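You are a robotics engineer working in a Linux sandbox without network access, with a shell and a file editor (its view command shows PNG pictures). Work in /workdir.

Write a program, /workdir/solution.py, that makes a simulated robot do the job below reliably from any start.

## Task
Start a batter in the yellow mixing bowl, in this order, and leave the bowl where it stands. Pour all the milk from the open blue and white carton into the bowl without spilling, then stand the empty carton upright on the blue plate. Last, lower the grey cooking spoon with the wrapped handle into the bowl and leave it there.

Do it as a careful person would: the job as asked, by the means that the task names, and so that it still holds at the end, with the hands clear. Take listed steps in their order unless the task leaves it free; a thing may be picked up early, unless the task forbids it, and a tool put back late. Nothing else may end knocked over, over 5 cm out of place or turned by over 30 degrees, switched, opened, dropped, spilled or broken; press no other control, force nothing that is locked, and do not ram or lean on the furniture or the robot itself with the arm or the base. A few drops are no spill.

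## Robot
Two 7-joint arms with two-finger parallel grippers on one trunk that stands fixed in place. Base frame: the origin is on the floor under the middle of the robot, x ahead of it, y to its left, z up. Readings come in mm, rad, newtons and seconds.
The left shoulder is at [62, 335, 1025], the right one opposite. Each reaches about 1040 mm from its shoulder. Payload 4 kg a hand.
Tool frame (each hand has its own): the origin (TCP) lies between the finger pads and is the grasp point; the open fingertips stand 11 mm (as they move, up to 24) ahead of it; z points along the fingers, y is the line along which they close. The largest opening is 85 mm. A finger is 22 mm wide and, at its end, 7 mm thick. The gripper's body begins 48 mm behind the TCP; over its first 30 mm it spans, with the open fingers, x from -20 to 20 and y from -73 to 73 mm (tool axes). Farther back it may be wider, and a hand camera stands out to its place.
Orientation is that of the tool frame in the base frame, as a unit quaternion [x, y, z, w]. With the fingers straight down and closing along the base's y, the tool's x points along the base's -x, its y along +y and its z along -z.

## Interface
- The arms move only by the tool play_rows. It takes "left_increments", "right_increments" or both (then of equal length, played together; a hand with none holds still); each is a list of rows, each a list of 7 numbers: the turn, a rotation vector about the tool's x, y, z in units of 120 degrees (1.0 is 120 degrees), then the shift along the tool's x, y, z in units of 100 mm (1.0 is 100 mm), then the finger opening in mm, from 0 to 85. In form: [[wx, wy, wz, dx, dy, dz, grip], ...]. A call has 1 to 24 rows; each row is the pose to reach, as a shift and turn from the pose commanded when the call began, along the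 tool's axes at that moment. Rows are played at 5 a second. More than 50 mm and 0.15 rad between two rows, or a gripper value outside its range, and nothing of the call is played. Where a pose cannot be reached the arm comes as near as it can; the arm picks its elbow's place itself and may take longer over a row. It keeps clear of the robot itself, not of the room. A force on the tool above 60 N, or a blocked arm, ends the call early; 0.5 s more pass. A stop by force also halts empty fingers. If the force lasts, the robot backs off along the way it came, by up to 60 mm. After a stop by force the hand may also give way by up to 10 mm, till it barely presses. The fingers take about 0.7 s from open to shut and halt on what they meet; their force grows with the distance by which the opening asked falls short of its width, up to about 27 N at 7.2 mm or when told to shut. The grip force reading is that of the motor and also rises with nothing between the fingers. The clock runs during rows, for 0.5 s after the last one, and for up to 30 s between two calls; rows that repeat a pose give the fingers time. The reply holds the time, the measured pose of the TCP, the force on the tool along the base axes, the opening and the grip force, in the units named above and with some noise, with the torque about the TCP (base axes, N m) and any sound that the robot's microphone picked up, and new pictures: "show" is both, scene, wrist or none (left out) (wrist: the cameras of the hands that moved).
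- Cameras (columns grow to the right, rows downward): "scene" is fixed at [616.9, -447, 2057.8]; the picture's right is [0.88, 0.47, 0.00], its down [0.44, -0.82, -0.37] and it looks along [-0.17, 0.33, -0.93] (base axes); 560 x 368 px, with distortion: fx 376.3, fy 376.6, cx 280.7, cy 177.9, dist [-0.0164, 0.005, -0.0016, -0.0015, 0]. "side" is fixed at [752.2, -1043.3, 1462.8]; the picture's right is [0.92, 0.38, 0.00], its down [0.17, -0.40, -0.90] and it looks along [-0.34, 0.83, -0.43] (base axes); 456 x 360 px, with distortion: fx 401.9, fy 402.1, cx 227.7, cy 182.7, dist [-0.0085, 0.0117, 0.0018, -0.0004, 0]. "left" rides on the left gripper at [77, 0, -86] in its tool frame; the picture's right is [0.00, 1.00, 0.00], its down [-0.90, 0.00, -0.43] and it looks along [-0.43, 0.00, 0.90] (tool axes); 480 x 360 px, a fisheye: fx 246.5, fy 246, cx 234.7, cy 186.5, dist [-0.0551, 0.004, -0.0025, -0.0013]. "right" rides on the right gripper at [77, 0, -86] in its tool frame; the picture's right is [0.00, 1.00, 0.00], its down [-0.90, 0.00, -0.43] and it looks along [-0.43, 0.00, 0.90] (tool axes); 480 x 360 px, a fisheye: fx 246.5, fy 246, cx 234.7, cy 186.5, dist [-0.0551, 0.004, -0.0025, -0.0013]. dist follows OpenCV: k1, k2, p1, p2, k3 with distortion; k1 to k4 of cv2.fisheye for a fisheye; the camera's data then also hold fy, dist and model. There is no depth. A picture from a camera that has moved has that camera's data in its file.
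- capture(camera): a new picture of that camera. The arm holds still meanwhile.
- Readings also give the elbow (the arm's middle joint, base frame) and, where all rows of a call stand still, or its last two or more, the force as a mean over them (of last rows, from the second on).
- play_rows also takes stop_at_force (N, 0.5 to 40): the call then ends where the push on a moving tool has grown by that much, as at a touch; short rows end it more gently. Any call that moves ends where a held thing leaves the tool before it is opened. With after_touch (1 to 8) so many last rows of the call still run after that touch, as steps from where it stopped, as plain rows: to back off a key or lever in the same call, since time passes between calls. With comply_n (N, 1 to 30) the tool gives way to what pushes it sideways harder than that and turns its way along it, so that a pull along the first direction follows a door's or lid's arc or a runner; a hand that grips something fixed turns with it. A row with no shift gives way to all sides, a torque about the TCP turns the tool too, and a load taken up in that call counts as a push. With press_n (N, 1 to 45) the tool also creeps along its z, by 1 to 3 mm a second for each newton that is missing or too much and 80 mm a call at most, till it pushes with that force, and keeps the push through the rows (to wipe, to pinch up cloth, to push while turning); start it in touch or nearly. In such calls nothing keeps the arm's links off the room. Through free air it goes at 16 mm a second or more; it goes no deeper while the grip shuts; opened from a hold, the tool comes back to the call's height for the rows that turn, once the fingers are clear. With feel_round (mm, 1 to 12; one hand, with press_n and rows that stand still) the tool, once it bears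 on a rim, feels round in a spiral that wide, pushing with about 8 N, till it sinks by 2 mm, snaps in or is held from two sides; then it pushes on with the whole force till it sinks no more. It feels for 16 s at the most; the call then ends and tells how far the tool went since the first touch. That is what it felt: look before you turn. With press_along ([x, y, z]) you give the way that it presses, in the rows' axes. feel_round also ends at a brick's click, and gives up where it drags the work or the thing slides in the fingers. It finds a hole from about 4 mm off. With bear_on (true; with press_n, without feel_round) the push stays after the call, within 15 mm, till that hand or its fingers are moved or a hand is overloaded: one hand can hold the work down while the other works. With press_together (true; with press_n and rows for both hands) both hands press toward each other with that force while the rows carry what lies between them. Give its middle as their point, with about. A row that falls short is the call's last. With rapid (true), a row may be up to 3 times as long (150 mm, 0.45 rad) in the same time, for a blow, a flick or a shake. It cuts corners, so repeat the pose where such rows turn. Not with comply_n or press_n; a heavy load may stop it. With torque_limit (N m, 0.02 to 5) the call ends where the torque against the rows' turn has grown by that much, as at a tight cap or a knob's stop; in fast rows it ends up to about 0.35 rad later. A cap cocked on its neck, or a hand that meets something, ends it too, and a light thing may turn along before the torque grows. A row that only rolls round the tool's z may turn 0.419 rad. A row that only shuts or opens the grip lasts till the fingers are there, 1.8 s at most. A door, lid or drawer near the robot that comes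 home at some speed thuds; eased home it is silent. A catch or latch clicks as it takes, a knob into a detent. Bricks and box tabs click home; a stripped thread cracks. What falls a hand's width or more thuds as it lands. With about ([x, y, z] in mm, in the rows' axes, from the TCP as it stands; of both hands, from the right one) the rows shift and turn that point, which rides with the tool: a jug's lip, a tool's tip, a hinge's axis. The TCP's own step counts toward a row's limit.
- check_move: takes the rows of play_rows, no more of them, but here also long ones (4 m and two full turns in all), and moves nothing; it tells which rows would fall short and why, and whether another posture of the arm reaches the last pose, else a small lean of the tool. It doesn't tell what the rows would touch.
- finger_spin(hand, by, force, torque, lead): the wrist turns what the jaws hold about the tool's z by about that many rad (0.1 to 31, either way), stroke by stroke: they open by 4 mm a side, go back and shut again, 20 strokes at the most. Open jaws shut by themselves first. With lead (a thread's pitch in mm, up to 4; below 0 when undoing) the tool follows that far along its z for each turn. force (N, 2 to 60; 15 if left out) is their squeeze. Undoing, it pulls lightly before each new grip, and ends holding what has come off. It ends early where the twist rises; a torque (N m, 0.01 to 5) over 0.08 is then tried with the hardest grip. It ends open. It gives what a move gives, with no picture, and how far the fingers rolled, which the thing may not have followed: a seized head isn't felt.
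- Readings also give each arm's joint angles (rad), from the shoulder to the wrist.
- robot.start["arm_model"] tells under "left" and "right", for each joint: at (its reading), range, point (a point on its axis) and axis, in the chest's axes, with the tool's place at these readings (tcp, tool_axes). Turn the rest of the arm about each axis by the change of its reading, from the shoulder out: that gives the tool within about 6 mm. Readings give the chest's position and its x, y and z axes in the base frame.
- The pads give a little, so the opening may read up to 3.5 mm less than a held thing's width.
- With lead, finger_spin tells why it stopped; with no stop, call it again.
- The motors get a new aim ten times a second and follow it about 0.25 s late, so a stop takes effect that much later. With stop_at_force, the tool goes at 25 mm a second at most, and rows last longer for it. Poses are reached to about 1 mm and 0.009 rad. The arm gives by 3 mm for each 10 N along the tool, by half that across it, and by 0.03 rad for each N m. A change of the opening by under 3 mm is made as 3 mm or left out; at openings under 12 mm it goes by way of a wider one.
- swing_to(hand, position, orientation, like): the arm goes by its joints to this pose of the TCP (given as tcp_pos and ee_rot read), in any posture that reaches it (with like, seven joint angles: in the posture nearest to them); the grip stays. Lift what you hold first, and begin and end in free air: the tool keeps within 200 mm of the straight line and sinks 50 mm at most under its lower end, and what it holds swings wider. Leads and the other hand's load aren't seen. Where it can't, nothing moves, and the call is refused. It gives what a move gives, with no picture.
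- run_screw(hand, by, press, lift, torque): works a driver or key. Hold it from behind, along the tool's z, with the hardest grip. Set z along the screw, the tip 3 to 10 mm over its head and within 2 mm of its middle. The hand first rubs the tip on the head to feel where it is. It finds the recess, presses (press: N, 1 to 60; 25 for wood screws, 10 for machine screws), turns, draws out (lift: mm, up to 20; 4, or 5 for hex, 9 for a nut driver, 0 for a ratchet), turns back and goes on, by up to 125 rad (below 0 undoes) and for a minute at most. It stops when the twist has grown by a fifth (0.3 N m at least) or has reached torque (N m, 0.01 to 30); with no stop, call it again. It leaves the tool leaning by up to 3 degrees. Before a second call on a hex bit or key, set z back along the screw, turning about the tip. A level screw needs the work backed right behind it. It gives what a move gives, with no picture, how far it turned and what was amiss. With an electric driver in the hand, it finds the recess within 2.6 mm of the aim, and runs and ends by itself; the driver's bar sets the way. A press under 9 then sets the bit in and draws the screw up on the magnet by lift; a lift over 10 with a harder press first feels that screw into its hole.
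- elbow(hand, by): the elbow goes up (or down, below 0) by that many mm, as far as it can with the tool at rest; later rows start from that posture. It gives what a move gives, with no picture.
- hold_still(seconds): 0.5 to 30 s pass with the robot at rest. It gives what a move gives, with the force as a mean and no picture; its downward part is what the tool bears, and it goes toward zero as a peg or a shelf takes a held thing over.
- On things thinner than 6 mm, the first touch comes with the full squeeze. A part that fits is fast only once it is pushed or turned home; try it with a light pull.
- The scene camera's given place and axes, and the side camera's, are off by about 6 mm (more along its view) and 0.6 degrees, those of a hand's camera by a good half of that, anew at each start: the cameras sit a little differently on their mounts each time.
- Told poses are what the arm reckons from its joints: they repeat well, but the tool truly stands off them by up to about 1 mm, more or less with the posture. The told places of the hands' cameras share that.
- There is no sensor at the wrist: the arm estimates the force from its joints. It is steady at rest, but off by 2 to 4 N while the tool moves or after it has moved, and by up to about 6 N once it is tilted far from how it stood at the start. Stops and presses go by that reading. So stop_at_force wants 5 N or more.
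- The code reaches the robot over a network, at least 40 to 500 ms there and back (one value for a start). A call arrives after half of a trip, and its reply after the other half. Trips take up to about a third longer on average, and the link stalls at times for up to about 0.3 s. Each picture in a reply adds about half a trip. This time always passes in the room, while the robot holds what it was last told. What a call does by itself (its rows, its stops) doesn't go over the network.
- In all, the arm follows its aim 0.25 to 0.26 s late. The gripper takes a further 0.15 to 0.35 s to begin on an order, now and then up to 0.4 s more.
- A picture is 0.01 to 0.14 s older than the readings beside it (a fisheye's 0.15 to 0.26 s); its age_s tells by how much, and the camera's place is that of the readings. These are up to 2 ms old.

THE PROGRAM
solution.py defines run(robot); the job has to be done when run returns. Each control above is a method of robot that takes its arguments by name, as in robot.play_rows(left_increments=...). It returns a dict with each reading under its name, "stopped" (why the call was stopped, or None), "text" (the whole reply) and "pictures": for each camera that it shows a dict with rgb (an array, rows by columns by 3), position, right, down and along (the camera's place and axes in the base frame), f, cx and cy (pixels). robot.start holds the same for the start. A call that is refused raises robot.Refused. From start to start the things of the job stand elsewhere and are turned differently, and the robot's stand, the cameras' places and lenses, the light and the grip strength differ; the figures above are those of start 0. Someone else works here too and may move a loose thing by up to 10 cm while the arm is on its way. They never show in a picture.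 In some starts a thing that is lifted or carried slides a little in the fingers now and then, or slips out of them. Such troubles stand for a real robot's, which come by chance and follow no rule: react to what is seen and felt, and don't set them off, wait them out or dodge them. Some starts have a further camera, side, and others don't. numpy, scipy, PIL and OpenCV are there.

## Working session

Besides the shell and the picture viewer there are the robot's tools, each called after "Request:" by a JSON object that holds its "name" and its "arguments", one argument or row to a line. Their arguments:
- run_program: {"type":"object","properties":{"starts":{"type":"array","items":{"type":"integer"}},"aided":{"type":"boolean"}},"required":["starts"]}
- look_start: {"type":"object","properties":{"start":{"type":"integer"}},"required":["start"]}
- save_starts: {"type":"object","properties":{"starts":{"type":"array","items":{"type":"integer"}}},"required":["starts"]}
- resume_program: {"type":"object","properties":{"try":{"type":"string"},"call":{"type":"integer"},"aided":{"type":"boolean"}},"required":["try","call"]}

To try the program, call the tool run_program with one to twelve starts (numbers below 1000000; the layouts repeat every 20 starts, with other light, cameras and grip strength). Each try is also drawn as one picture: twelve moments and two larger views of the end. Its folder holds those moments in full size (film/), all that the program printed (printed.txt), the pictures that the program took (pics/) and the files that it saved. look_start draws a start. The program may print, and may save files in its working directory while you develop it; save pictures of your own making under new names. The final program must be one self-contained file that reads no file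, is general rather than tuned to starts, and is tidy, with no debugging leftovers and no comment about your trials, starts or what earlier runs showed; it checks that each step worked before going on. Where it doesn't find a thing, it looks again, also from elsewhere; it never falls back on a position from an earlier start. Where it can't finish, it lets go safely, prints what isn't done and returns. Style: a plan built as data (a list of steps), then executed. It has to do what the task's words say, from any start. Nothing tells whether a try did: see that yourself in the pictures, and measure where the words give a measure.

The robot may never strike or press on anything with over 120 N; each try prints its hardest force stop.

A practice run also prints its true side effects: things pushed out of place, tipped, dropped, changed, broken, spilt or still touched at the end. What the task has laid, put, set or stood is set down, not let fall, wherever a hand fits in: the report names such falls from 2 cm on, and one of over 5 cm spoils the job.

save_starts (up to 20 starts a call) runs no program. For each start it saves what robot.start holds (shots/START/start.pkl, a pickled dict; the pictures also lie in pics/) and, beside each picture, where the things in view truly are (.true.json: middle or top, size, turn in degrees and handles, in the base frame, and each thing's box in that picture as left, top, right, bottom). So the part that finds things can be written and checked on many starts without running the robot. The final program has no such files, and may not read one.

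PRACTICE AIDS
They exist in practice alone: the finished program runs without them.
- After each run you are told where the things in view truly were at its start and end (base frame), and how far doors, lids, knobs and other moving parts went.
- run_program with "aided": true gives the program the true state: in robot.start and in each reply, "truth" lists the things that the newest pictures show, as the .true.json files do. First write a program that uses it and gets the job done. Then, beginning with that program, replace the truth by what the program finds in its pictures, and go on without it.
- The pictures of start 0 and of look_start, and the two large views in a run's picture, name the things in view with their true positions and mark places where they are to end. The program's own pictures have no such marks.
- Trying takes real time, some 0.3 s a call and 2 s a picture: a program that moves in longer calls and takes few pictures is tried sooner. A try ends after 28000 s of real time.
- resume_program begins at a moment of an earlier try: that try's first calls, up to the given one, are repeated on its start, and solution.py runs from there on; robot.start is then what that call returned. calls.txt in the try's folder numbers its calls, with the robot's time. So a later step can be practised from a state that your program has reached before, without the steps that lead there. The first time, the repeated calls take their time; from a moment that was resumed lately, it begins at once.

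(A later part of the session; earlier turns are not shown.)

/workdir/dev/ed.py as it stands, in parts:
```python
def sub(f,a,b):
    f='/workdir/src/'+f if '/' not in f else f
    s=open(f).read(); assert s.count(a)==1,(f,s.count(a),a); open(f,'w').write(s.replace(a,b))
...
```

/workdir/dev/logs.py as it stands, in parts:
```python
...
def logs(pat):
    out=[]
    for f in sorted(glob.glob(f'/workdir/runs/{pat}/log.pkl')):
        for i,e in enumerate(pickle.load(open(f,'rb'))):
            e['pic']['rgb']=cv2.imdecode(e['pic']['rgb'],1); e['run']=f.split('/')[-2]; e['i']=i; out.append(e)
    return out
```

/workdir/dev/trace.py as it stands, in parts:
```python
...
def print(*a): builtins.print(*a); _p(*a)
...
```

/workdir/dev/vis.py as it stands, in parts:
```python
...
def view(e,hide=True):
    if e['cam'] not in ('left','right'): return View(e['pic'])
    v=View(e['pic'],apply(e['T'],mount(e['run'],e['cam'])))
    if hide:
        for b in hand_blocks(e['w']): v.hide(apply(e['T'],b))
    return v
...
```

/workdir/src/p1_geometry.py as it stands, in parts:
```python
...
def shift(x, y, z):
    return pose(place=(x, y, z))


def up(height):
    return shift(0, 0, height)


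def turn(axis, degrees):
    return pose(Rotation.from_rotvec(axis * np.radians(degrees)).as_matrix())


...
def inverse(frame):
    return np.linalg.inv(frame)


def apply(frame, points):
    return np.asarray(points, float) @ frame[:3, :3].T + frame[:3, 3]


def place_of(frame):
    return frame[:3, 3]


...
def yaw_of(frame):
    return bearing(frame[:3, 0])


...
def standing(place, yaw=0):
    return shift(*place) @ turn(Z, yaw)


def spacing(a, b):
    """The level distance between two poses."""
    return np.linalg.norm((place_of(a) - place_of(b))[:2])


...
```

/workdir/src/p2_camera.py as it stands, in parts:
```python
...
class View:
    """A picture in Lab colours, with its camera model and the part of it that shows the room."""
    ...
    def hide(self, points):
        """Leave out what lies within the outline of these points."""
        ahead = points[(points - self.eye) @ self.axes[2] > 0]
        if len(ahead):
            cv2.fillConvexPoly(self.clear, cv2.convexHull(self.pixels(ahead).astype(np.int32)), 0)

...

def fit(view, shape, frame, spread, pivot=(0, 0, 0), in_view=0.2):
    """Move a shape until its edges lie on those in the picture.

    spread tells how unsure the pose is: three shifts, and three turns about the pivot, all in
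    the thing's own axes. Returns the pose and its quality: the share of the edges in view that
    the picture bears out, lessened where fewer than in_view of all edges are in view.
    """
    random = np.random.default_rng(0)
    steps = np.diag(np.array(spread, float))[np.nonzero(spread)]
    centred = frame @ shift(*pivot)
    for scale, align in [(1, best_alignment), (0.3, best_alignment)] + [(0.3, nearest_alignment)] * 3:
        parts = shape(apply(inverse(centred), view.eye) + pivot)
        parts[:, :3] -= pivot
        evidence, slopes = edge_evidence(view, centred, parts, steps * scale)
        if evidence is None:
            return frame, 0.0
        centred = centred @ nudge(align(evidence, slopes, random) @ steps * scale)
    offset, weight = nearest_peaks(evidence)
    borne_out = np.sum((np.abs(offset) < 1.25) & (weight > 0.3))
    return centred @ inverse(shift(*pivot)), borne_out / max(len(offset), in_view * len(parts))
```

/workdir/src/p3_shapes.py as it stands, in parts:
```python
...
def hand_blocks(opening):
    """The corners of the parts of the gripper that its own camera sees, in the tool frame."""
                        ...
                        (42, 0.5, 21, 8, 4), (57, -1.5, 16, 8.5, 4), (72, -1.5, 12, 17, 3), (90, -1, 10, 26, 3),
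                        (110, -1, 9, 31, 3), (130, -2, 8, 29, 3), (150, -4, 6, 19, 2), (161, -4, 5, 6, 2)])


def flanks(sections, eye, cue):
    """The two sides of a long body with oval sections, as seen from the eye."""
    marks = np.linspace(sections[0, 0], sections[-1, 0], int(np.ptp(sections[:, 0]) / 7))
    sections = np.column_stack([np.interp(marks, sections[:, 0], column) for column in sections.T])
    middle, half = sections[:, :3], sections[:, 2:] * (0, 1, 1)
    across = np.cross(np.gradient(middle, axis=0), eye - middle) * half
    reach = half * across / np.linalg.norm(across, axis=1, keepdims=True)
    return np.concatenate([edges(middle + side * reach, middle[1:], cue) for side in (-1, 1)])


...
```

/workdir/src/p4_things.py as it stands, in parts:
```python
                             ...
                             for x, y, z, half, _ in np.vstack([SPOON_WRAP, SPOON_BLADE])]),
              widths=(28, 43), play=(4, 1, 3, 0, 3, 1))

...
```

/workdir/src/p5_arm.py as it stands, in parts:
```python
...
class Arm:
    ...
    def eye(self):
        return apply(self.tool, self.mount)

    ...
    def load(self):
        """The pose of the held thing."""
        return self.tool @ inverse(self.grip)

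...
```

```bash
cd /workdir; cat src/p6_kitchen.py src/p7_steps.py; cat dev/mk.sh dev/trace.py dev/ed.py dev/vis.py
```

```text
# ---------------------------------------------------------------- looking, taking and carrying

USUAL_WORKTOP, CARRY, TRIES = 850, 155, 5
WORKSPACE_MIDDLE, WORKSPACE_REACH = (750, 0), (400, 750)

# Where each hand's camera goes to search the worktop, and the place that it looks at.
LOOKOUTS = {
    "left": [((520, 480, 1320), (600, 280)), ((470, 300, 1370), (720, 0)), ((450, 130, 1370), (700, -250))],
    "right": [((520, -560, 1350), (760, -300)), ((420, -620, 1350), (540, -380)), ((560, -680, 1350), (760, -520))],
}


class Kitchen:
    """Both arms, and where each thing was last seen."""

    def __init__(self, robot):
        self.robot = robot
        self.left, self.right = self.arms = Arm(robot, "left"), Arm(robot, "right")
        self.level = USUAL_WORKTOP
        self.scene_error = np.zeros(3)
        self.seen = {}
        self.bare_floor = np.inf    # the lightness of the bowl's floor without milk
        self.poured = False

    def set_level(self, level):
        self.level = level
        self.seen = {thing: up(level - frame[2, 3]) @ frame for thing, frame in self.seen.items()}

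    def view(self, arm=None, subject=None):
        """A new picture from an arm's camera or the scene camera, less what the robot hides."""
        camera = arm.name if arm else "scene"
        picture = self.robot.capture(camera=camera)["pictures"][camera]
        view = View(picture, arm.eye if arm else picture["position"] - self.scene_error)
        for other in self.arms:
            for part in hand_blocks(arm.width) if other is arm else [HAND]:
                view.hide(apply(other.tool, part))
            if other.held not in (None, subject):
                view.hide(apply(other.load, other.held.body))
        return view

    def spot(self, thing, view):
        """Search a whole picture for a thing. Returns whether it is there."""
        found, quality = search(view, thing, np.append(WORKSPACE_MIDDLE, self.level), WORKSPACE_REACH)
        if quality > SURE:
            self.seen[thing] = found
        return quality > SURE

    def find(self, thing, arm):
        """Search for a thing, from other places too if the hand is free to go there."""
        for lookout in [None] + ([] if arm.held else LOOKOUTS[arm.name]):
            if lookout:
                arm.opening = WIDE_OPEN
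                arm.travel(arm.watching(lookout[0], (*lookout[1], self.level)))
            if self.spot(thing, self.view(arm)) or self.spot(thing, self.view()):
                return self.seen[thing]
        raise Setback(f"the {thing.name} is nowhere to be seen")

    def recall(self, thing, arm):
        return self.seen[thing] if thing in self.seen else self.find(thing, arm)

    def glance(self, thing, view, height=0, least=FAIR):
        """Look for a thing at its last place. Returns whether it is still there."""
        found, quality = fit(view, thing.shape, self.seen[thing], (6, 6, height, 0, 0, thing.twist / 2))
        if quality > least:
            self.seen[thing] = found
        return quality > least

    def locate(self, thing):
        """The present pose of the bowl or the plate, from whichever camera shows it."""
        for arm in (self.left, None, self.right):
            view = self.view(arm)
            if (thing in self.seen and self.glance(thing, view)) or self.spot(thing, view):
                return self.seen[thing]
        return self.find(thing, self.left)

    def clears_bowl(self, tool):
        points = apply(tool, HAND) - place_of(self.seen[BOWL])
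        return ((np.hypot(*points.T[:2]) > BOWL_RADIUS + 15) | (points[:, 2] > BOWL_HEIGHT + 8)).all()

    def choose(self, arm, ways, poses):
        """The first way whose tool poses clear the bowl and are within the arm's reach."""
        for way in ways:
            if all(map(self.clears_bowl, poses(way))) and arm.reaches(poses(way)):
                return way
        raise Setback(f"the {arm.name} arm finds no way there")

    def grasp(self, arm, thing, ways, opening):
        """Close in on a thing, looking before each stage, and shut the fingers on it.

        A way is the thing's frame and the tool's poses in it, from the first look to the grip.
        """
        self.seen[thing], stages = self.choose(
            arm, ways, lambda way: [way[0] @ stage for stage in (*way[1], up(CARRY) @ way[1][-1])])
        arm.opening = WIDE_OPEN
        arm.move(self.seen[thing] @ stages[0])
        arm.opening = opening
        for stage in stages[1:]:
            if not self.glance(thing, self.view(arm), 2 * (thing is CARTON), DOUBTFUL):
                del self.seen[thing]
                raise Setback(f"the {thing.name} is not where it was")
            arm.way_back.append(arm.tool)
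            arm.move(self.seen[thing] @ stage, 25, stop_at_force=10)
        arm.set_fingers(0)
        arm.way_back.clear()
        expect(thing.widths[0] < arm.width < thing.widths[1], f"the fingers did not shut on the {thing.name}")
        arm.held, arm.grip = thing, inverse(self.seen[thing]) @ arm.tool
        self.check_grip(arm)
        self.seen[thing] = standing((*arm.load[:2, 3], self.seen[thing][2, 3]), yaw_of(arm.load))

    def check_grip(self, arm):
        """See how the held thing lies in the fingers now. Returns how far it has slid."""
        thing, last = arm.held, arm.load
        view, middle = self.view(arm, thing), thing.body.mean(axis=0)
        for scale in (1, 3):
            found, quality = fit(view, thing.shape, last, scale * np.array(thing.play), place_of(arm.grip))
            if quality > DOUBTFUL:
                arm.grip = inverse(found) @ arm.tool
                return np.linalg.norm(apply(found, middle) - apply(last, middle))
        raise Setback(f"the {thing.name} cannot be made out in the fingers")

    def lift(self, arm, height, mm):
        """Raise the held thing to a height over its place, and see that it came along."""
        arm.move(up(height) @ self.seen[arm.held] @ arm.grip, mm, 3)
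        expect(self.check_grip(arm) < 5, f"the {arm.held.name} slid in the fingers")

    def bring(self, arm, target, headings, stages, later):
        """Carry the held thing through stages given in a target's frame, looking after each.

        That frame is turned to the first heading at which the later poses can be reached as well,
        and is returned. Where the target has been moved meanwhile, the hand starts over.
        """
        for _ in range(TRIES):
            planned = self.locate(target)
            turned = self.choose(arm, [turn(Z, heading) for heading in headings],
                                 lambda way: [planned @ way @ stage @ arm.grip for stage in stages + later])
            for stage in stages:
                arm.move(self.seen[target] @ turned @ stage @ arm.grip, 22, 4)
                arm.way_back.append(arm.tool)
                expect(self.check_grip(arm) < 20, f"the {arm.held.name} slid in the fingers")
                if spacing(planned, self.locate(target)) > 15:
                    break
            else:
                return self.seen[target] @ turned
            arm.withdraw()
        raise Setback(f"the {target.name} does not stay in one place")

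    def set_down(self, arm, spot):
        """Lower the held thing onto a spot until that bears it, and let go."""
        above = arm.load[2, 3] - spot[2, 3]
        for height in (above, min(above, 12)):
            arm.move(up(height) @ spot @ arm.grip, 22, 4)
        arm.play(line(arm.tool, up(-12) @ spot @ arm.grip, 2, 1), stop_at_force=6)
        self.seen[arm.held] = spot
        arm.let_go()

    def make_safe(self):
        """Put back what the hands hold, and bring them out into free air."""
        for arm in self.arms:
            arm.withdraw()
            if arm.held:
                self.set_down(arm, self.seen[arm.held])
            elif arm.opening == 0:
                arm.let_go()
            arm.withdraw()
            arm.go_home()


# ---------------------------------------------------------------- the steps

CARTON_GRIP = up(105) @ pointing(10)
WRAP = shift(-115, 0, 26)       # where the spoon is held

# The tilts to which the carton is turned, and the degrees a row on the way there.
POURING = [(55, 4), (100, 1.5), (130, 2.5), (160, 4)]

# The spoon in the bowl: its pitch, its tip's reach past the middle and its tip's height.
DIPPING = [(15, 50, 160), (30, 50, 50)]
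SEATING = [(27, 60, 11), (25, 79, 10), (22.5, 79, 8)]


def watch_bowl(kitchen, height=400):
    """The pose from which the left hand's camera looks into the bowl."""
    bowl = kitchen.recall(BOWL, kitchen.left)
    return kitchen.left.watching(apply(bowl, (-62, 232, height)), apply(bowl, (0, 0, 90)))


def floor_lightness(kitchen):
    view = kitchen.view(kitchen.left)
    pixels = view.pixels(apply(kitchen.seen[BOWL], np.vstack([ring(radius, 20, 12) for radius in (15, 30, 45)])))
    expect(view.shows(pixels).any(), "the bowl's floor is hidden")
    return np.median(view.colours(pixels)[view.shows(pixels), 0])


def survey(kitchen):
    """Find the things from above, then the bowl and the worktop's height from close by."""
    overview = kitchen.view()
    from_above = [thing for thing in (BOWL, PLATE, CARTON, SPOON) if kitchen.spot(thing, overview)]
    kitchen.left.swing(watch_bowl(kitchen))
    kitchen.right.swing(HOMES["right"])
    rough = kitchen.seen[BOWL]
    kitchen.locate(BOWL)
    expect(kitchen.glance(BOWL, kitchen.view(kitchen.left), height=8), "the bowl cannot be made out from close by")
    if BOWL in from_above and spacing(rough, kitchen.seen[BOWL]) < 40:
        error = (place_of(rough) - place_of(kitchen.seen[BOWL])) * (1, 1, 0)
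        kitchen.scene_error += error
        kitchen.seen.update({thing: shift(*-error) @ kitchen.seen[thing] for thing in from_above[1:]})
    kitchen.set_level(kitchen.seen[BOWL][2, 3])


def take_carton(kitchen):
    """Grip the carton by two of its faces, from a side that suits the arm, and lift it."""
    arm = kitchen.right
    carton = kitchen.recall(CARTON, arm)
    handiest = arm.outward(carton) + 25
    ways = []
    for side, askew, back in product((0, 90, -90), (0, -7, 7, -14, 14, -21, 21), (115, BACK_OFF)):
        frame = facing(CARTON, carton, handiest + side)
        off = (yaw_of(frame) + askew - handiest + 180) % 360 - 180
        stages = [shift(-back, 0, 260) @ pointing(15),
                  *[shift(-distance, 0, 0) @ CARTON_GRIP for distance in (back, 60, 15, 0)]]
        if -70 < off < 90:
            ways.append((abs(askew) + 0.1 * abs(off) - 0.3 * back, frame, turn(Z, askew) @ np.array(stages)))
    kitchen.grasp(arm, CARTON, [(frame, list(stages)) for _, frame, stages in sorted(ways, key=lambda way: way[0])], WIDE_OPEN)
    if not kitchen.poured:
        kitchen.set_level(kitchen.seen[CARTON][2, 3])
    for height, mm in ((15, 5), (60, 10), (CARRY, 15)):
        kitchen.lift(arm, height, mm)


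def squared(arm):
    """The carton's pose in a frame at its foot that faces the way of the fingers."""
    return turn(Z, -bearing(arm.grip[:3, 2]))


def tilted(arm, tilt):
    """The carton's pose in the bowl's frame at a tilt, with its lip as low as is safe."""
    short_of_middle = np.interp(tilt, (40, 90, 130, 180), (65, 55, 30, -10))
    carton = shift(0, -short_of_middle, 0) @ turn(X, -tilt) @ shift(0, -17, -CARTON_HEIGHT) @ squared(arm)
    points = np.vstack([apply(carton, CARTON.body), apply(carton @ arm.grip, HAND)])
    least = np.interp(np.hypot(*points.T[:2]), (80, 105, 165, 230), (125, 135, 135, 30))
    return up((least - points[:, 2]).max() + np.interp(tilt, (0, 40), (20, 0))) @ carton


def pour_milk(kitchen):
    """Turn the carton over above the bowl, slowly while the milk runs, until it has drained."""
    arm = kitchen.right
    kitchen.left.travel(watch_bowl(kitchen))
    bowl = kitchen.bring(arm, BOWL, (65, 80, 50, 95, 35), [tilted(arm, 0), tilted(arm, 35)],
                         [tilted(arm, tilt) for tilt in (80, 120, 160)])
    kitchen.bare_floor = min(kitchen.bare_floor, floor_lightness(kitchen))
    tilt = 35
    for end, step in POURING:
        poses = [bowl @ tilted(arm, t) @ arm.grip for t in np.linspace(tilt, end, round((end - tilt) / step) + 1)]
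        arm.way_back += poses[:-1:4]
        arm.follow(poses[1:])
        tilt = end
    weights = [arm.wait(1.5), arm.wait(1.5)]
    while weights[-2] - weights[-1] > 0.2 and len(weights) < 12:
        weights.append(arm.wait(1.5))
    arm.follow([bowl @ tilted(arm, t) @ arm.grip for t in range(tilt - 5, 30, -5)])
    arm.way_back.clear()
    lightness = floor_lightness(kitchen)
    arm.follow([bowl @ tilted(arm, t) @ arm.grip for t in range(30, -1, -5)])
    expect(lightness > 1.15 * kitchen.bare_floor, "no milk shows in the bowl")
    kitchen.poured = True


def stand_carton(kitchen):
    """Set the carton down in the middle of the plate, and see that it stands there."""
    arm, left = kitchen.right, kitchen.left
    kitchen.check_grip(arm)
    left.travel(left.watching(left.eye, place_of(kitchen.recall(PLATE, left))))
    handiest = arm.outward(kitchen.seen[PLATE]) + 25
    headings = [handiest + off for off in sorted(range(-60, 81, 10), key=abs)]
    on_plate = up(PLATE_FLOOR) @ squared(arm)
    plate = kitchen.bring(arm, PLATE, headings, [up(CARRY - PLATE_FLOOR) @ on_plate, up(25) @ on_plate],
                          [shift(-back, 0, height) @ on_plate for back, height in ((0, 0), (BACK_OFF, 15), (BACK_OFF, 135))])
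    kitchen.set_down(arm, plate @ on_plate)
    carton, quality = fit(kitchen.view(arm), carton_shape, kitchen.seen.pop(CARTON), (5, 5, 2, 1.5, 1.5, 5))
    expect(quality > FAIR and lean_of(carton) < 6, "the carton does not stand where it was put")
    kitchen.seen[CARTON] = standing(place_of(carton), yaw_of(carton))
    arm.withdraw()
    arm.go_home()
    expect(spacing(carton, kitchen.locate(PLATE)) < 35, "the carton is not in the middle of the plate")


def take_spoon(kitchen):
    """Grip the spoon by its wrap from above, turn its head out from under the bowl's rim, and lift it."""
    arm = kitchen.left
    bowl = kitchen.locate(BOWL)
    spoon = kitchen.recall(SPOON, arm)
    stages = [shift(ahead, 0, height) @ pointing(80) for ahead, height in ((55, 200), (0, 90), (0, 30), (0, 0))]
    kitchen.grasp(arm, SPOON, [(spoon, [up(0.35 * abs(lean)) @ WRAP @ turn(X, lean) @ stage for stage in stages])
                               for lean in (0, 12, -12, 24, -24)], 65)
    kitchen.lift(arm, 12, 4)
    for angle in sorted(range(-40, 41, 5), key=abs):
        spoon = kitchen.seen[SPOON] @ WRAP @ turn(Z, angle) @ inverse(WRAP)
        if np.hypot(*apply(inverse(bowl) @ spoon, SPOON.body).T[:2]).min() > BOWL_RADIUS + 12:
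            kitchen.seen[SPOON] = spoon
            break
    for height, mm in ((20, 10), (60, 10), (CARRY, 18)):
        kitchen.lift(arm, height, mm)


def dipped(pitch, reach, height):
    """The spoon's pose in the bowl's frame."""
    return shift(reach, 0, height) @ turn(Y, pitch) @ shift(-161, 0, -1)


def lay_spoon(kitchen):
    """Lower the spoon's head into the milk and rest its handle on the rim before letting go."""
    arm = kitchen.left
    seating = [dipped(*stage) for stage in SEATING]
    bowl = kitchen.bring(arm, BOWL, (-90, -75, -105, -60, -120, -45), [dipped(*stage) for stage in DIPPING], seating)
    for stage, mm in zip(seating, (6, 3, 2)):
        arm.move(bowl @ stage @ arm.grip, mm, 1)
    arm.wait(3)
    resting = arm.load
    del kitchen.seen[SPOON]
    arm.let_go()
    arm.withdraw()
    arm.opening = WIDE_OPEN
    arm.travel(arm.watching(apply(bowl, (-210, -160, 430)), apply(bowl, (-70, 0, 90))))
    for _ in range(3):
        spoon, quality = fit(kitchen.view(arm), spoon_shape, resting, (4, 3, 3, 0, 3, 2), (-75, 0, 22))
        arm.wait(0.5)
    tip = apply(inverse(bowl) @ spoon, (161, 0, 1))
    expect(quality > FAIR and np.hypot(*tip[:2]) < 110 and tip[2] < 70, "the spoon does not lie in the bowl")


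@dataclass
class Step:
    goal: str
    action: Callable
    again: Callable = None      # what has to be done anew before another try


PLAN = [
    Step("find the bowl", survey),
    Step("take the carton", take_carton),
    Step("pour the milk into the bowl", pour_milk, again=take_carton),
    Step("stand the carton on the plate", stand_carton, again=take_carton),
    Step("take the spoon", take_spoon),
    Step("lower the spoon into the bowl", lay_spoon, again=take_spoon),
]


def carry_out(kitchen, step):
    """Try a step until it works. Returns whether it did."""
    for attempt in range(TRIES):
        try:
            if attempt and step.again:
                step.again(kitchen)
            step.action(kitchen)
            return True
        except (Setback, kitchen.robot.Refused) as trouble:
            print(f"Trying to {step.goal}: {trouble}.")
        try:
            kitchen.make_safe()
        except (Setback, kitchen.robot.Refused) as trouble:
            print(f"Clearing the hands: {trouble}.")
    return False


def run(robot):
    kitchen = Kitchen(robot)
    for number, step in enumerate(PLAN):
        if not carry_out(kitchen, step):
            print("Not done: " + "; ".join(left.goal for left in PLAN[number:]) + ".")
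            return
    print("The milk and the spoon are in the bowl, and the carton stands on the plate.")
cd /workdir; cat src/p[1-7]*.py > final.py
if [ "$1" = clean ]; then cp final.py solution.py; else cat final.py dev/trace.py > solution.py; fi
python -c "import solution" && wc -l final.py


# ======== development only: records what the program sees ========
import pickle, sys, time as _time
_LOG, _K, _S = [], {}, {'t': 0.0, 'kitchen': None}
import builtins
_OUT = open('trace.txt', 'w')
def _p(*a): builtins.print(*a, file=_OUT, flush=True)
def print(*a): builtins.print(*a); _p(*a)
np.set_printoptions(precision=1, suppress=True, linewidth=200)
def _who(depth=2):
    f = sys._getframe(depth); names = []
    while f and len(names) < 8:
        n = f.f_code.co_name
        if n in ('carry_out',): break
        if not n.startswith('<') and not n.startswith('_') and n not in ('play', 'follow', 'move', 'view'): names.append(n)
        f = f.f_back
    return '/'.join(names[::-1])
class _Robot:
    def __init__(s, r): s._r = r; s.start = r.start; s.Refused = r.Refused; s._note(r.start)
    def _note(s, r):
        _S['t'] = r.get('time', _S['t'])
        th = {t['name'].split()[-1]: t for t in r.get('truth', []) or [] if t['name'] in ('blue milk carton', 'yellow mixing bowl', 'side plate', 'grey cooking spoon')}
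        th = {k: t for k, t in th.items() if k in ('carton', 'bowl', 'plate', 'spoon')}
        held = [a.held.name for a in _S['kitchen'].arms if a.held] if _S['kitchen'] else []
        for k, t in th.items():
            if k in _K and k not in held and np.linalg.norm(np.subtract(t['centre'], _K[k]['centre'])) > 3:
                _p('      TRUTH moved', k, _K[k]['centre'], _K[k]['yaw'], '->', t['centre'], t['yaw'], t['tilt'])
            _K[k] = t
        return th
    def capture(s, camera):
        r = s._r.capture(camera=camera); th = s._note(r); k = _S['kitchen']
        p = dict(r['pictures'][camera]); p['rgb'] = cv2.imencode('.png', p['rgb'])[1]
        arm = k.right if camera == 'right' else k.left
        _LOG.append(dict(tag=_who(), cam=camera, pic=p, truth=th, T=arm.tool, w=arm.width, hand=arm.name, mount=arm.mount, t=_S['t'],
                         tools=[a.tool for a in k.arms], held=[(a.held.name, a.load) for a in k.arms if a.held], seen={t.name: f for t, f in k.seen.items()}))
        _S['cam'] = camera
        return r
    def check_move(s, **kw):
        r = s._r.check_move(**kw)
        if 'every row is in reach' not in r['text']: _p('      no reach', _who(), r['text'][:90].replace('\n', ' '))
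        return r
    def __getattr__(s, name):
        def call(**kw):
            r = getattr(s._r, name)(**kw); s._note(r)
            h = kw.get('hand') or ('left' if 'left_increments' in kw else 'right' if 'right_increments' in kw else 'left' if _S['kitchen'].poured else 'right')
            _p(f"{_S['t']:6.1f} {_who()} {name[:5]} {h[0]} {np.round(r[h + '_tcp_pos']).astype(int)} w{r[h + '_grip_width']} F{r[h + '_ft_force']}", ('STOP ' + r['stopped'][:60]) if r['stopped'] else '', 'el', np.round(r[h + '_elbow']).astype(int), np.array(r[h + '_joint angles']), [l for l in r['text'].split('\n') if 'sound' in l or 'heard' in l] or '')
            return r
        return call
_fit, _search, _run, _init, _floor = fit, search, run, Kitchen.__init__, floor_lightness
def _report(kind, name, F, q):
    o = ''
    if F is not None:
        c = apply(F, (0, 0, {'carton': 98.3, 'spoon': 18, 'bowl': 56.4, 'plate': 10}[name]))
        o = f'{c} yaw {yaw_of(F):.0f} lean {lean_of(F):.1f}'
        if name in _K and _LOG and name in _LOG[-1]['truth']: o += f" ERR {c - _K[name]['centre']} true yaw {_K[name]['yaw']} tilt {_K[name]['tilt']}"
    if _LOG: _LOG[-1].setdefault('fits', []).append((name, F, q))
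    _p(f"       #{len(_LOG) - 1} {_who(3)} {_S.get('cam')} {kind} {name} q{q:.2f} {o}")
def fit(view, shape, *a, **k):
    F, q = _fit(view, shape, *a, **k)
    if not _S.get('searching') and shape is not finger_shape: _report('fit', shape.__name__[:-6], F, q)
    return F, q
def search(view, thing, *a):
    _S['searching'] = True; F, q = _search(view, thing, *a); _S['searching'] = False
    _report('search', thing.name, F, q); return F, q
def floor_lightness(k):
    v = _floor(k); _p('       floor', round(float(v), 1), 'level', round(k.level, 1), 'scene error', k.scene_error); return v
def _kinit(s, robot): _init(s, robot); _S['kitchen'] = s
Kitchen.__init__ = _kinit
def run(robot):
    try: _run(_Robot(robot))
    finally: pickle.dump(_LOG, open('log.pkl', 'wb'))
def sub(f,a,b):
    f='/workdir/src/'+f if '/' not in f else f
    s=open(f).read(); assert s.count(a)==1,(f,s.count(a),a); open(f,'w').write(s.replace(a,b))
def between(f,a,b,new):
    f='/workdir/src/'+f if '/' not in f else f
    s=open(f).read(); i=s.index(a); j=s.index(b,i) if b else len(s); open(f,'w').write(s[:i]+new+s[j:])
import glob, pickle, json
for f in sorted(glob.glob('/workdir/src/p[1-4]*.py')): exec(open(f).read())
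from logs import logs
from cam0 import montage, truth
def start(s): return pickle.load(open(f'/workdir/shots/{s}/start.pkl','rb'))
def tool(d,h): return pose(Rotation.from_quat(d[h+'_ee_rot']).as_matrix(),d[h+'_tcp_pos'])
def draw(pic,v,shape,T,S=3,crop=True,gamma=0.8,pad=20,im=None):
    if im is None:
        im=cv2.resize(pic['rgb'],None,fx=S,fy=S,interpolation=cv2.INTER_CUBIC); im=(255*(im/255.)**gamma).astype(np.uint8)
    e=shape(apply(inverse(T),v.eye)); uv=v.pixels(apply(T,e[:,:2])); ok=v.shows(uv).all(1)
    for (a,b),o in zip(uv,ok):
        a,b=a+(b-a)*.2,b+(a-b)*.2
        cv2.line(im,tuple((((a+.5)*S-.5)*16).round().astype(int).tolist()),tuple((((b+.5)*S-.5)*16).round().astype(int).tolist()),(255,0,0) if o else (0,200,255),1,cv2.LINE_AA,4)
    if crop:
        lo=np.maximum(uv.reshape(-1,2).min(0)-pad,0)*S; hi=(uv.reshape(-1,2).max(0)+pad)*S
        im=im[int(lo[1]):int(hi[1]),int(lo[0]):int(hi[0])]
    return im
np.set_printoptions(precision=1,suppress=True,linewidth=200)
MOUNT={}
def mount(run,h):
    if (run,h) not in MOUNT:
        n=int(run.split('start')[1])
        d=json.load(open(f'/workdir/runs/{run}/pics/000_{h}.json')); d['rgb']=cv2.imread(f'/workdir/runs/{run}/pics/000_{h}.png')[...,::-1]
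        v=View(d); R=v.axes.T@np.array([[0,1,0],[-np.cos(np.radians(25.5)),0,-np.sin(np.radians(25.5))],[-np.sin(np.radians(25.5)),0,np.cos(np.radians(25.5))]])
        F,q=fit(v,finger_shape,pose(R,v.eye-R@[77,0,-86]),(4,4,4,0,0,0)); MOUNT[run,h]=apply(inverse(F),v.eye)
    return MOUNT[run,h]
def view(e,hide=True):
    if e['cam'] not in ('left','right'): return View(e['pic'])
    v=View(e['pic'],apply(e['T'],mount(e['run'],e['cam'])))
    if hide:
        for b in hand_blocks(e['w']): v.hide(apply(e['T'],b))
    return v
def tpose(e,k):
    t=e['truth'][k]; c=t['centre']; z=850 if k!='carton' else t['centre'][2]-98.3
    return standing((c[0],c[1],z),t['yaw'] if k in('carton','spoon') else 0)
def err(A,B):
    D=inverse(A)@B; return np.r_[D[:3,3],np.degrees(Rotation.from_matrix(D[:3,:3]).as_rotvec())]
```

```bash
cd /workdir; cat > dev/t23.py <<'E'
import json,glob,numpy as np
for s in range(20):
    f=glob.glob(f'/workdir/shots/{s}/pics/*scene.true.json')[0]
    d=json.load(open(f)); d=d if isinstance(d,list) else d.get('things',d)
    b=[t for t in d if 'mixing bowl' in t['name']][0]['centre']
    near=[(t['name'],np.round(np.subtract(t['centre'],b)).astype(int).tolist()) for t in d if 'centre' in t and np.hypot(*np.subtract(t['centre'],b)[:2])<480 and 'bowl' not in t['name']]
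    print(s,b,near)
E
python dev/t23.py; cat dev/t22.py; ls runs | tail -20; grep -n -i "spoon" runs/017_start23/trace.txt | tail -50 | cut -c1-220
```

```text
0 [488.0, -11.0, 906.0] [('blue milk carton', [40, -413, 42]), ('side plate', [259, -187, -46]), ('grey cooking spoon', [50, 269, -38])]
1 [538.0, -61.0, 906.0] [('blue milk carton', [126, -310, 42]), ('side plate', [385, -91, -46]), ('grey cooking spoon', [50, 269, -38])]
2 [538.0, -61.0, 906.0] [('blue milk carton', [52, -443, 42]), ('grey cooking spoon', [50, 269, -38])]
3 [538.0, -11.0, 906.0] [('blue milk carton', [292, -236, 42]), ('side plate', [309, 19, -46]), ('grey cooking spoon', [50, 269, -38]), ('carton cap', [-38, -209, -49])]
4 [588.0, -61.0, 906.0] [('blue milk carton', [4, -381, 42]), ('side plate', [366, -19, -46]), ('grey cooking spoon', [50, 269, -38])]
5 [538.0, -11.0, 906.0] [('blue milk carton', [40, -413, 42]), ('side plate', [348, -206, -46]), ('grey cooking spoon', [50, 269, -38])]
6 [488.0, -11.0, 906.0] [('blue milk carton', [-42, -301, 42]), ('side plate', [309, -63, -46]), ('grey cooking spoon', [50, 269, -38]), ('carton cap', [-38, -209, -49])]
7 [538.0, 39.0, 906.0] [('blue milk carton', [36, -460, 42]), ('side plate', [264, -322, -46]), ('grey cooking spoon', [50, 269, -38])]
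8 [538.0, 39.0, 906.0] [('blue milk carton', [215, -398, 42]), ('side plate', [336, 15, -46]), ('grey cooking spoon', [50, 269, -38])]
9 [538.0, -61.0, 906.0] [('blue milk carton', [-2, -428, 42]), ('side plate', [290, -268, -46]), ('grey cooking spoon', [50, 269, -38]), ('carton cap', [-38, -209, -49])]
10 [538.0, -11.0, 906.0] [('blue milk carton', [-13, -445, 42]), ('side plate', [196, -429, -46]), ('grey cooking spoon', [50, 269, -38]), ('carton cap', [-38, -209, -49])]
11 [538.0, -11.0, 906.0] [('grey cooking spoon', [50, 269, -38])]
12 [588.0, 39.0, 906.0] [('blue milk carton', [65, -341, 42]), ('side plate', [365, -132, -46]), ('grey cooking spoon', [50, 269, -38])]
13 [538.0, -61.0, 906.0] [('blue milk carton', [270, -367, 42]), ('side plate', [288, -29, -46]), ('grey cooking spoon', [50, 269, -38])]
14 [538.0, -61.0, 906.0] [('blue milk carton', [108, -420, 42]), ('side plate', [353, -217, -46]), ('grey cooking spoon', [50, 269, -38])]
15 [538.0, -61.0, 906.0] [('blue milk carton', [11, -331, 42]), ('side plate', [275, -113, -46]), ('grey cooking spoon', [50, 269, -38]), ('carton cap', [-38, -209, -49])]
16 [488.0, -61.0, 906.0] [('blue milk carton', [193, -244, 42]), ('side plate', [401, -3, -46]), ('grey cooking spoon', [50, 269, -38])]
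17 [538.0, 39.0, 906.0] [('blue milk carton', [50, -403, 42]), ('grey cooking spoon', [50, 269, -38])]
18 [538.0, -11.0, 906.0] [('blue milk carton', [88, -317, 42]), ('grey cooking spoon', [50, 269, -38]), ('carton cap', [-38, -209, -49])]
19 [538.0, -11.0, 906.0] [('blue milk carton', [186, -436, 42]), ('side plate', [408, -207, -46]), ('grey cooking spoon', [50, 269, -38])]
from vis import *
e=logs('017_start23')[38]
v=View(e['pic'],apply(e['T'],e['mount']))
for b in hand_blocks(e['w']): v.hide(apply(e['T'],b))
print(e['truth']['spoon'])
F0=e['seen']['spoon']; ims=[];lab=[]
for roll in (0,100,-100,180):
    G=F0@up(18)@turn(X,roll)@up(-18)
    F,q=fit(v,spoon_shape,G,(6,6,6,15,3,3),(0,0,18)); F,q=fit(v,spoon_shape,F,(3,3,3,8,2,2),(0,0,18))
    print(roll,q,apply(F,(0,0,18)),Rotation.from_matrix(F[:3,:3]).as_euler('ZYX',degrees=True),apply(F,(-115,-1,20)))
    ims.append(draw(e['pic'],v,spoon_shape,F,S=2,crop=False)[:,280:680]); lab.append(f'{roll} q{q:.2f}')
montage(ims,4,'/workdir/pics/z.png',lab)
016_start16
016_start17
016_start18
016_start19
016_start2
016_start24
016_start3
016_start8
017_start19
017_start20
017_start21
017_start22
017_start23
017_start24
017_start25
017_start26
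017_start27
017_start33
017_start36
017_start8
4:       #0 survey/spot scene search spoon q0.85 [589.  254.1 868. ] yaw -112 lean 0.0 ERR [ 1.  -3.9  0. ] true yaw -112.0 tilt 8
69:       #26 take_spoon/locate/glance left fit bowl q0.90 [542.6  -8.2 906.6] yaw 0 lean 0.0 ERR [4.6 2.8 0.6] true yaw 90.0 tilt 0
70: 122.0 take_spoon/grasp play_ l [ 601  300 1086] w85.0 F[0.5, -0.3, -0.6]  el [ 280  427 1370] [-0.4  0.6 -0.6  1.   0.   1.5  1.7] 
71: 123.3 take_spoon/grasp play_ l [ 614  315 1076] w85.0 F[1.1, -0.5, -1.1]  el [ 327  407 1341] [-0.3  0.7 -0.5  0.8  0.2  1.7  1.8] 
72:       #27 take_spoon/grasp/glance left fit spoon q0.86 [587.9 257.8 868.2] yaw -112 lean 0.0 ERR [-0.1 -0.2  0.2] true yaw -112.0 tilt 8
73: 129.5 take_spoon/grasp play_ l [631 366 967] w65.1 F[-0.5, -0.5, -1.3]  el [ 341  443 1317] [-0.4  0.8 -0.5  1.   0.2  1.5  1.9] 
74:       #28 take_spoon/grasp/glance left fit spoon q0.94 [587.9 258.5 868.2] yaw -112 lean 0.0 ERR [-0.1  0.5  0.2] true yaw -112.0 tilt 8
75: 133.2 take_spoon/grasp play_ l [631 365 906] w65.1 F[-0.3, 0.0, -0.3]  el [ 352  450 1303] [-0.4  0.9 -0.5  1.1  0.2  1.3  1.9] 
76:       #29 take_spoon/grasp/glance left fit spoon q0.90 [588.4 258.9 868.2] yaw -112 lean 0.0 ERR [0.4 0.9 0.2] true yaw -112.0 tilt 8
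77: 135.8 take_spoon/grasp play_ l [630 365 876] w65.1 F[1.6, 0.1, -1.6]  el [ 359  453 1294] [-0.4  0.9 -0.5  1.2  0.2  1.2  1.9] 
78: 138.0 take_spoon/grasp/set_fingers play_ l [631 366 876] w35.5 F[0.5, -1.3, -1.2]  el [ 360  455 1293] [-0.4  0.9 -0.5  1.1  0.2  1.3  1.9] 
79:       #30 take_spoon/grasp/check_grip left fit spoon q0.97 [588.8 258.8 867.8] yaw -112 lean 0.1 ERR [ 0.8  0.8 -0.2] true yaw -112.0 tilt 7
80: 140.3 take_spoon/lift play_ l [630 366 888] w35.5 F[1.2, -0.7, -1.3]  el [ 356  453 1297] [-0.4  0.9 -0.5  1.1  0.2  1.3  1.9] 
81:       #31 take_spoon/lift/check_grip left fit spoon q0.94 [588.2 259.  879.6] yaw -112 lean 0.3 ERR [ 0.2  1.  -0.4] true yaw -112.0 tilt 7
82: 142.6 take_spoon/lift play_ l [631 366 897] w35.5 F[0.3, -0.5, -1.1]  el [ 366  453 1286] [-0.4  0.9 -0.5  1.1  0.3  1.4  2.1] 
83:       #32 take_spoon/lift/check_grip left fit spoon q0.97 [562.9 273.6 888.6] yaw -127 lean 0.3 ERR [-0.1  0.6 -0.4] true yaw -127.0 tilt 8
84: 145.1 take_spoon/lift play_ l [630 366 936] w1.6 F[0.8, -0.7, -1.2] STOP stopped in row 4 (left hand): the held thing left the tool;  el [ 356  451 1298] [-0.4  0.9 -0.6  1.   0.3  1.5  2.1] 
85:Trying to take the spoon: the spoon slipped out of the fingers.
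94:       #33 take_spoon/locate/glance left fit bowl q0.99 [542.2 -11.8 906.6] yaw 0 lean 0.0 ERR [ 4.2 -0.8  0.6] true yaw 90.0 tilt 0
95: 164.4 take_spoon/grasp play_ l [ 598  322 1076] w85.0 F[1.1, -1.8, -0.7]  el [ 324  418 1341] [-0.3  0.7 -0.6  0.8  0.2  1.8  2. ] 
96:       #34 take_spoon/grasp/glance left fit spoon q0.03 [555.1 273.8 868.2] yaw -125 lean 0.0 ERR [ 41.1 -42.2  -4.8] true yaw -129.0 tilt 109
97:Trying to take the spoon: the spoon is not where it was.
102:       #35 take_spoon/locate/glance left fit bowl q0.97 [541.7 -11.5 906.6] yaw 0 lean 0.0 ERR [ 3.7 -0.5  0.6] true yaw 90.0 tilt 0
103:       #36 take_spoon/recall/find/spot left search spoon q0.56 [ 472.9 -187.9  868.2] yaw 150 lean 0.0 ERR [ -41.1 -503.9   -4.8] true yaw -129.0 tilt 109
104:       #37 take_spoon/recall/find/spot scene search spoon q0.85 [510.5 315.9 868.2] yaw -130 lean 0.0 ERR [-3.5 -0.1 -4.8] true yaw -129.0 tilt 109
105: 179.4 take_spoon/grasp play_ l [ 549  362 1077] w85.0 F[0.7, 0.0, -0.7]  el [ 273  447 1368] [-0.5  0.6 -0.7  1.   0.2  1.7  2.1] 
106:       #38 take_spoon/grasp/glance left fit spoon q0.35 [511.2 314.4 868.2] yaw -132 lean 0.0 ERR [-2.8 -1.6 -4.8] true yaw -129.0 tilt 109
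107:Trying to take the spoon: the spoon is not where it was.
112:       #39 take_spoon/locate/glance left fit bowl q0.97 [542.1 -11.5 906.6] yaw 0 lean 0.0 ERR [ 4.1 -0.5  0.6] true yaw 90.0 tilt 0
113:       #40 take_spoon/recall/find/spot left search spoon q0.55 [ 471.7 -187.4  868.2] yaw 150 lean 0.0 ERR [ -42.3 -503.4   -4.8] true yaw -129.0 tilt 109
114:       #41 take_spoon/recall/find/spot scene search spoon q0.85 [510.7 315.8 868.2] yaw -130 lean 0.0 ERR [-3.3 -0.2 -4.8] true yaw -129.0 tilt 109
115: 195.4 take_spoon/grasp play_ l [ 550  361 1076] w85.0 F[1.0, -0.5, -0.1]  el [ 274  445 1368] [-0.5  0.6 -0.7  1.   0.2  1.7  2.2] 
116:       #42 take_spoon/grasp/glance left fit spoon q0.36 [510.1 313.1 868.2] yaw -132 lean 0.0 ERR [-3.9 -2.9 -4.8] true yaw -129.0 tilt 109
117:Trying to take the spoon: the spoon is not where it was.
122:       #43 take_spoon/locate/glance left fit bowl q0.97 [542.5 -11.4 906.6] yaw 0 lean 0.0 ERR [ 4.5 -0.4  0.6] true yaw 90.0 tilt 0
123:       #44 take_spoon/recall/find/spot left search spoon q0.56 [ 542.6 -213.6  868.2] yaw -180 lean 0.0 ERR [  28.6 -529.6   -4.8] true yaw -129.0 tilt 109
124:       #45 take_spoon/recall/find/spot scene search spoon q0.83 [510.9 316.  868.2] yaw -130 lean 0.0 ERR [-3.1 -0.  -4.8] true yaw -129.0 tilt 109
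125: 209.8 take_spoon/grasp play_ l [ 549  360 1076] w85.0 F[1.0, -1.0, -1.0]  el [ 275  447 1367] [-0.5  0.6 -0.7  1.   0.2  1.7  2.1] 
126:       #46 take_spoon/grasp/glance left fit spoon q0.27 [510.5 313.4 868.2] yaw -132 lean 0.0 ERR [-3.5 -2.6 -4.8] true yaw -129.0 tilt 109
127:Trying to take the spoon: the spoon is not where it was.
132:Not done: take the spoon; lower the spoon into the bowl.
```

```bash
cd /workdir; cp -r src src_v17; grep -l "left the tool" runs/*/trace.txt | while read f; do echo $f; grep -n "left the tool" $f | cut -c1-170; done; cat runs/017_start23/calls.txt | sed -n 95,150p | cut -c1-120
```

```text
runs/016_start16/trace.txt
85: 126.8 take_spoon/lift play_ l [580 316 935] w0.0 F[0.7, -1.8, 0.5] STOP stopped in row 5 (left hand): the held thing left the tool;  el [ 325  455 1327] [-0.4  0.8 -0
runs/017_start23/trace.txt
84: 145.1 take_spoon/lift play_ l [630 366 936] w1.6 F[0.8, -0.7, -1.2] STOP stopped in row 4 (left hand): the held thing left the tool;  el [ 356  451 1298] [-0.4  0.9 -
runs/017_start24/trace.txt
88: 135.3 take_spoon/lift play_ l [ 680  315 1026] w0.0 F[-0.3, 0.8, -1.0] STOP stopped in row 6 (left hand): the held thing left the tool;  el [ 410  375 1254] [-0.1  1.
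95 160.6 s swing_to
96 160.9 s capture
97 161.4 s check_move
98 164.4 s play_rows
99 164.7 s capture
100 167.1 s play_rows
101 170.8 s swing_to
102 171.7 s play_rows
103 172.8 s swing_to
104 173.1 s capture
105 173.6 s capture
106 175.0 s capture
107 176.4 s check_move
108 179.4 s play_rows
109 179.7 s capture
110 183.0 s play_rows
111 186.8 s swing_to
112 187.8 s play_rows
113 188.8 s swing_to
114 189.1 s capture
115 189.6 s capture
116 191.1 s capture
117 192.3 s check_move
118 195.4 s play_rows
119 195.7 s capture
120 198.5 s play_rows
121 201.9 s swing_to
122 203.0 s play_rows
123 204.0 s swing_to
124 204.3 s capture
125 204.7 s capture
126 205.8 s capture
127 206.9 s check_move
128 209.8 s play_rows
129 210.2 s capture
130 213.2 s play_rows
131 216.6 s swing_to
132 217.5 s play_rows
133 218.5 s swing_to
```

```bash
cd /workdir; cat > dev/e30.py <<'E'
import sys; sys.path.insert(0,'/workdir/dev')
from ed import *
sub('p1_geometry.py','''def spacing(a, b):''','''def tilt_of(frame):
    """What is left of a pose when its place and its yaw are taken away."""
    return inverse(standing(place_of(frame), yaw_of(frame))) @ frame


def spacing(a, b):''')
sub('p2_camera.py','pivot=(0, 0, 0), in_view','pivot=np.eye(4), in_view')
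sub('p2_camera.py','''    spread tells how unsure the pose is: three shifts, and three turns about the pivot, all in
    the thing's own axes. Returns''','''    spread tells how unsure the pose is: three shifts and three turns in the axes of the pivot,
    a pose in the thing's frame. Returns''')
sub('p2_camera.py','''thing's frame. Returns the pose and its quality: the share of the edges in view that
    the picture bears out, lessened where fewer than in_view of all edges are in view.''','''thing's frame. Returns the pose and its quality: the share of the edges in view
    that the picture bears out, lessened where fewer than in_view of all edges are in view.''')
sub('p2_camera.py','centred = frame @ shift(*pivot)','centred = frame @ pivot')
sub('p2_camera.py','''        parts = shape(apply(inverse(centred), view.eye) + pivot)
        parts[:, :3] -= pivot
''','''        parts = shape(apply(pivot @ inverse(centred), view.eye))
        parts[:, :3] = apply(inverse(pivot), parts[:, :3])
''')
sub('p2_camera.py','centred @ inverse(shift(*pivot))','centred @ inverse(pivot)')
sub('p4_things.py','play=(4, 1, 3, 0, 3, 1)','play=(4, 2, 3, 2, 3, 2)')
sub('p3_shapes.py','''def flanks(sections''','''SPOON_COLLAR, SPOON_TIP = np.array((-79, 0, 22)), np.array((161, -4, 5))


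def flanks(sections''')
sub('p3_shapes.py','''(161, -4, 5, 6, 2)])


SPOON_COLLAR''','''(161, -4, 5, 6, 2)])
SPOON_COLLAR''')
open('/workdir/src/p4_things.py','a').write('''

def rolled(degrees):
    """A turn of the spoon about the line from its collar to its tip."""
    axis = SPOON_TIP - SPOON_COLLAR
    return shift(*SPOON_TIP) @ turn(axis / np.linalg.norm(axis), degrees) @ shift(*-SPOON_TIP)


def fit_any_side_up(view, rough):
    """The best fit of the spoon near a pose, however it has rolled, and its quality."""
    fits = []
    for roll in range(0, 360, 60):
        found = rough @ rolled(roll)
        for spread in ((6, 6, 6, 15, 3, 3), (3, 3, 3, 8, 2, 2)):
            found, quality = fit(view, spoon_shape, found, spread, up(18))
        fits.append((found, quality))
    return max(fits, key=lambda found: found[1])
''')
E
python dev/e30.py; cat dev/logs.py; cat > dev/t24.py <<'E'
from vis import *
import time
L=logs('017_start23')
def V(e):
    v=View(e['pic'],apply(e['T'],e['mount']))
    for b in hand_blocks(e['w']): v.hide(apply(e['T'],b))
    return v
for i in (27,34,38,42,46):
    e=L[i]; t=time.time()
    F,q=fit_any_side_up(V(e),e['seen']['spoon'])
    print(i,round(q,2),apply(F,(0,0,18)),Rotation.from_matrix(F[:3,:3]).as_euler('ZYX',degrees=True),apply(F,(-115,-1,20)),e['truth']['spoon']['centre'],round(time.time()-t,2))
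E
cd dev; python t24.py
```

```text
import pickle, glob, cv2, numpy as np
def logs(pat):
    out=[]
    for f in sorted(glob.glob(f'/workdir/runs/{pat}/log.pkl')):
        for i,e in enumerate(pickle.load(open(f,'rb'))):
            e['pic']['rgb']=cv2.imdecode(e['pic']['rgb'],1); e['run']=f.split('/')[-2]; e['i']=i; out.append(e)
    return out
27 0.9 [588.  257.5 870.9] [-111.7   -1.2    0.3] [629.6 364.8 870.6] [588.0, 258.0, 868.0] 0.61
34 0.04 [556.6 273.5 863.5] [-122.6    5.9 -130.5] [620.1 368.7 874.9] [514.0, 316.0, 873.0] 0.52
38 0.75 [512.7 315.7 869.7] [-128.7   -2.   112.7] [583.4 406.2 864. ] [514.0, 316.0, 873.0] 0.51
42 0.74 [511.8 314.1 871.9] [-128.7   -1.9  112.3] [582.5 404.7 866.4] [514.0, 316.0, 873.0] 0.55
46 0.7 [512.1 314.7 871.7] [-128.8   -2.3  112.7] [582.9 405.1 865.3] [514.0, 316.0, 873.0] 0.53
```

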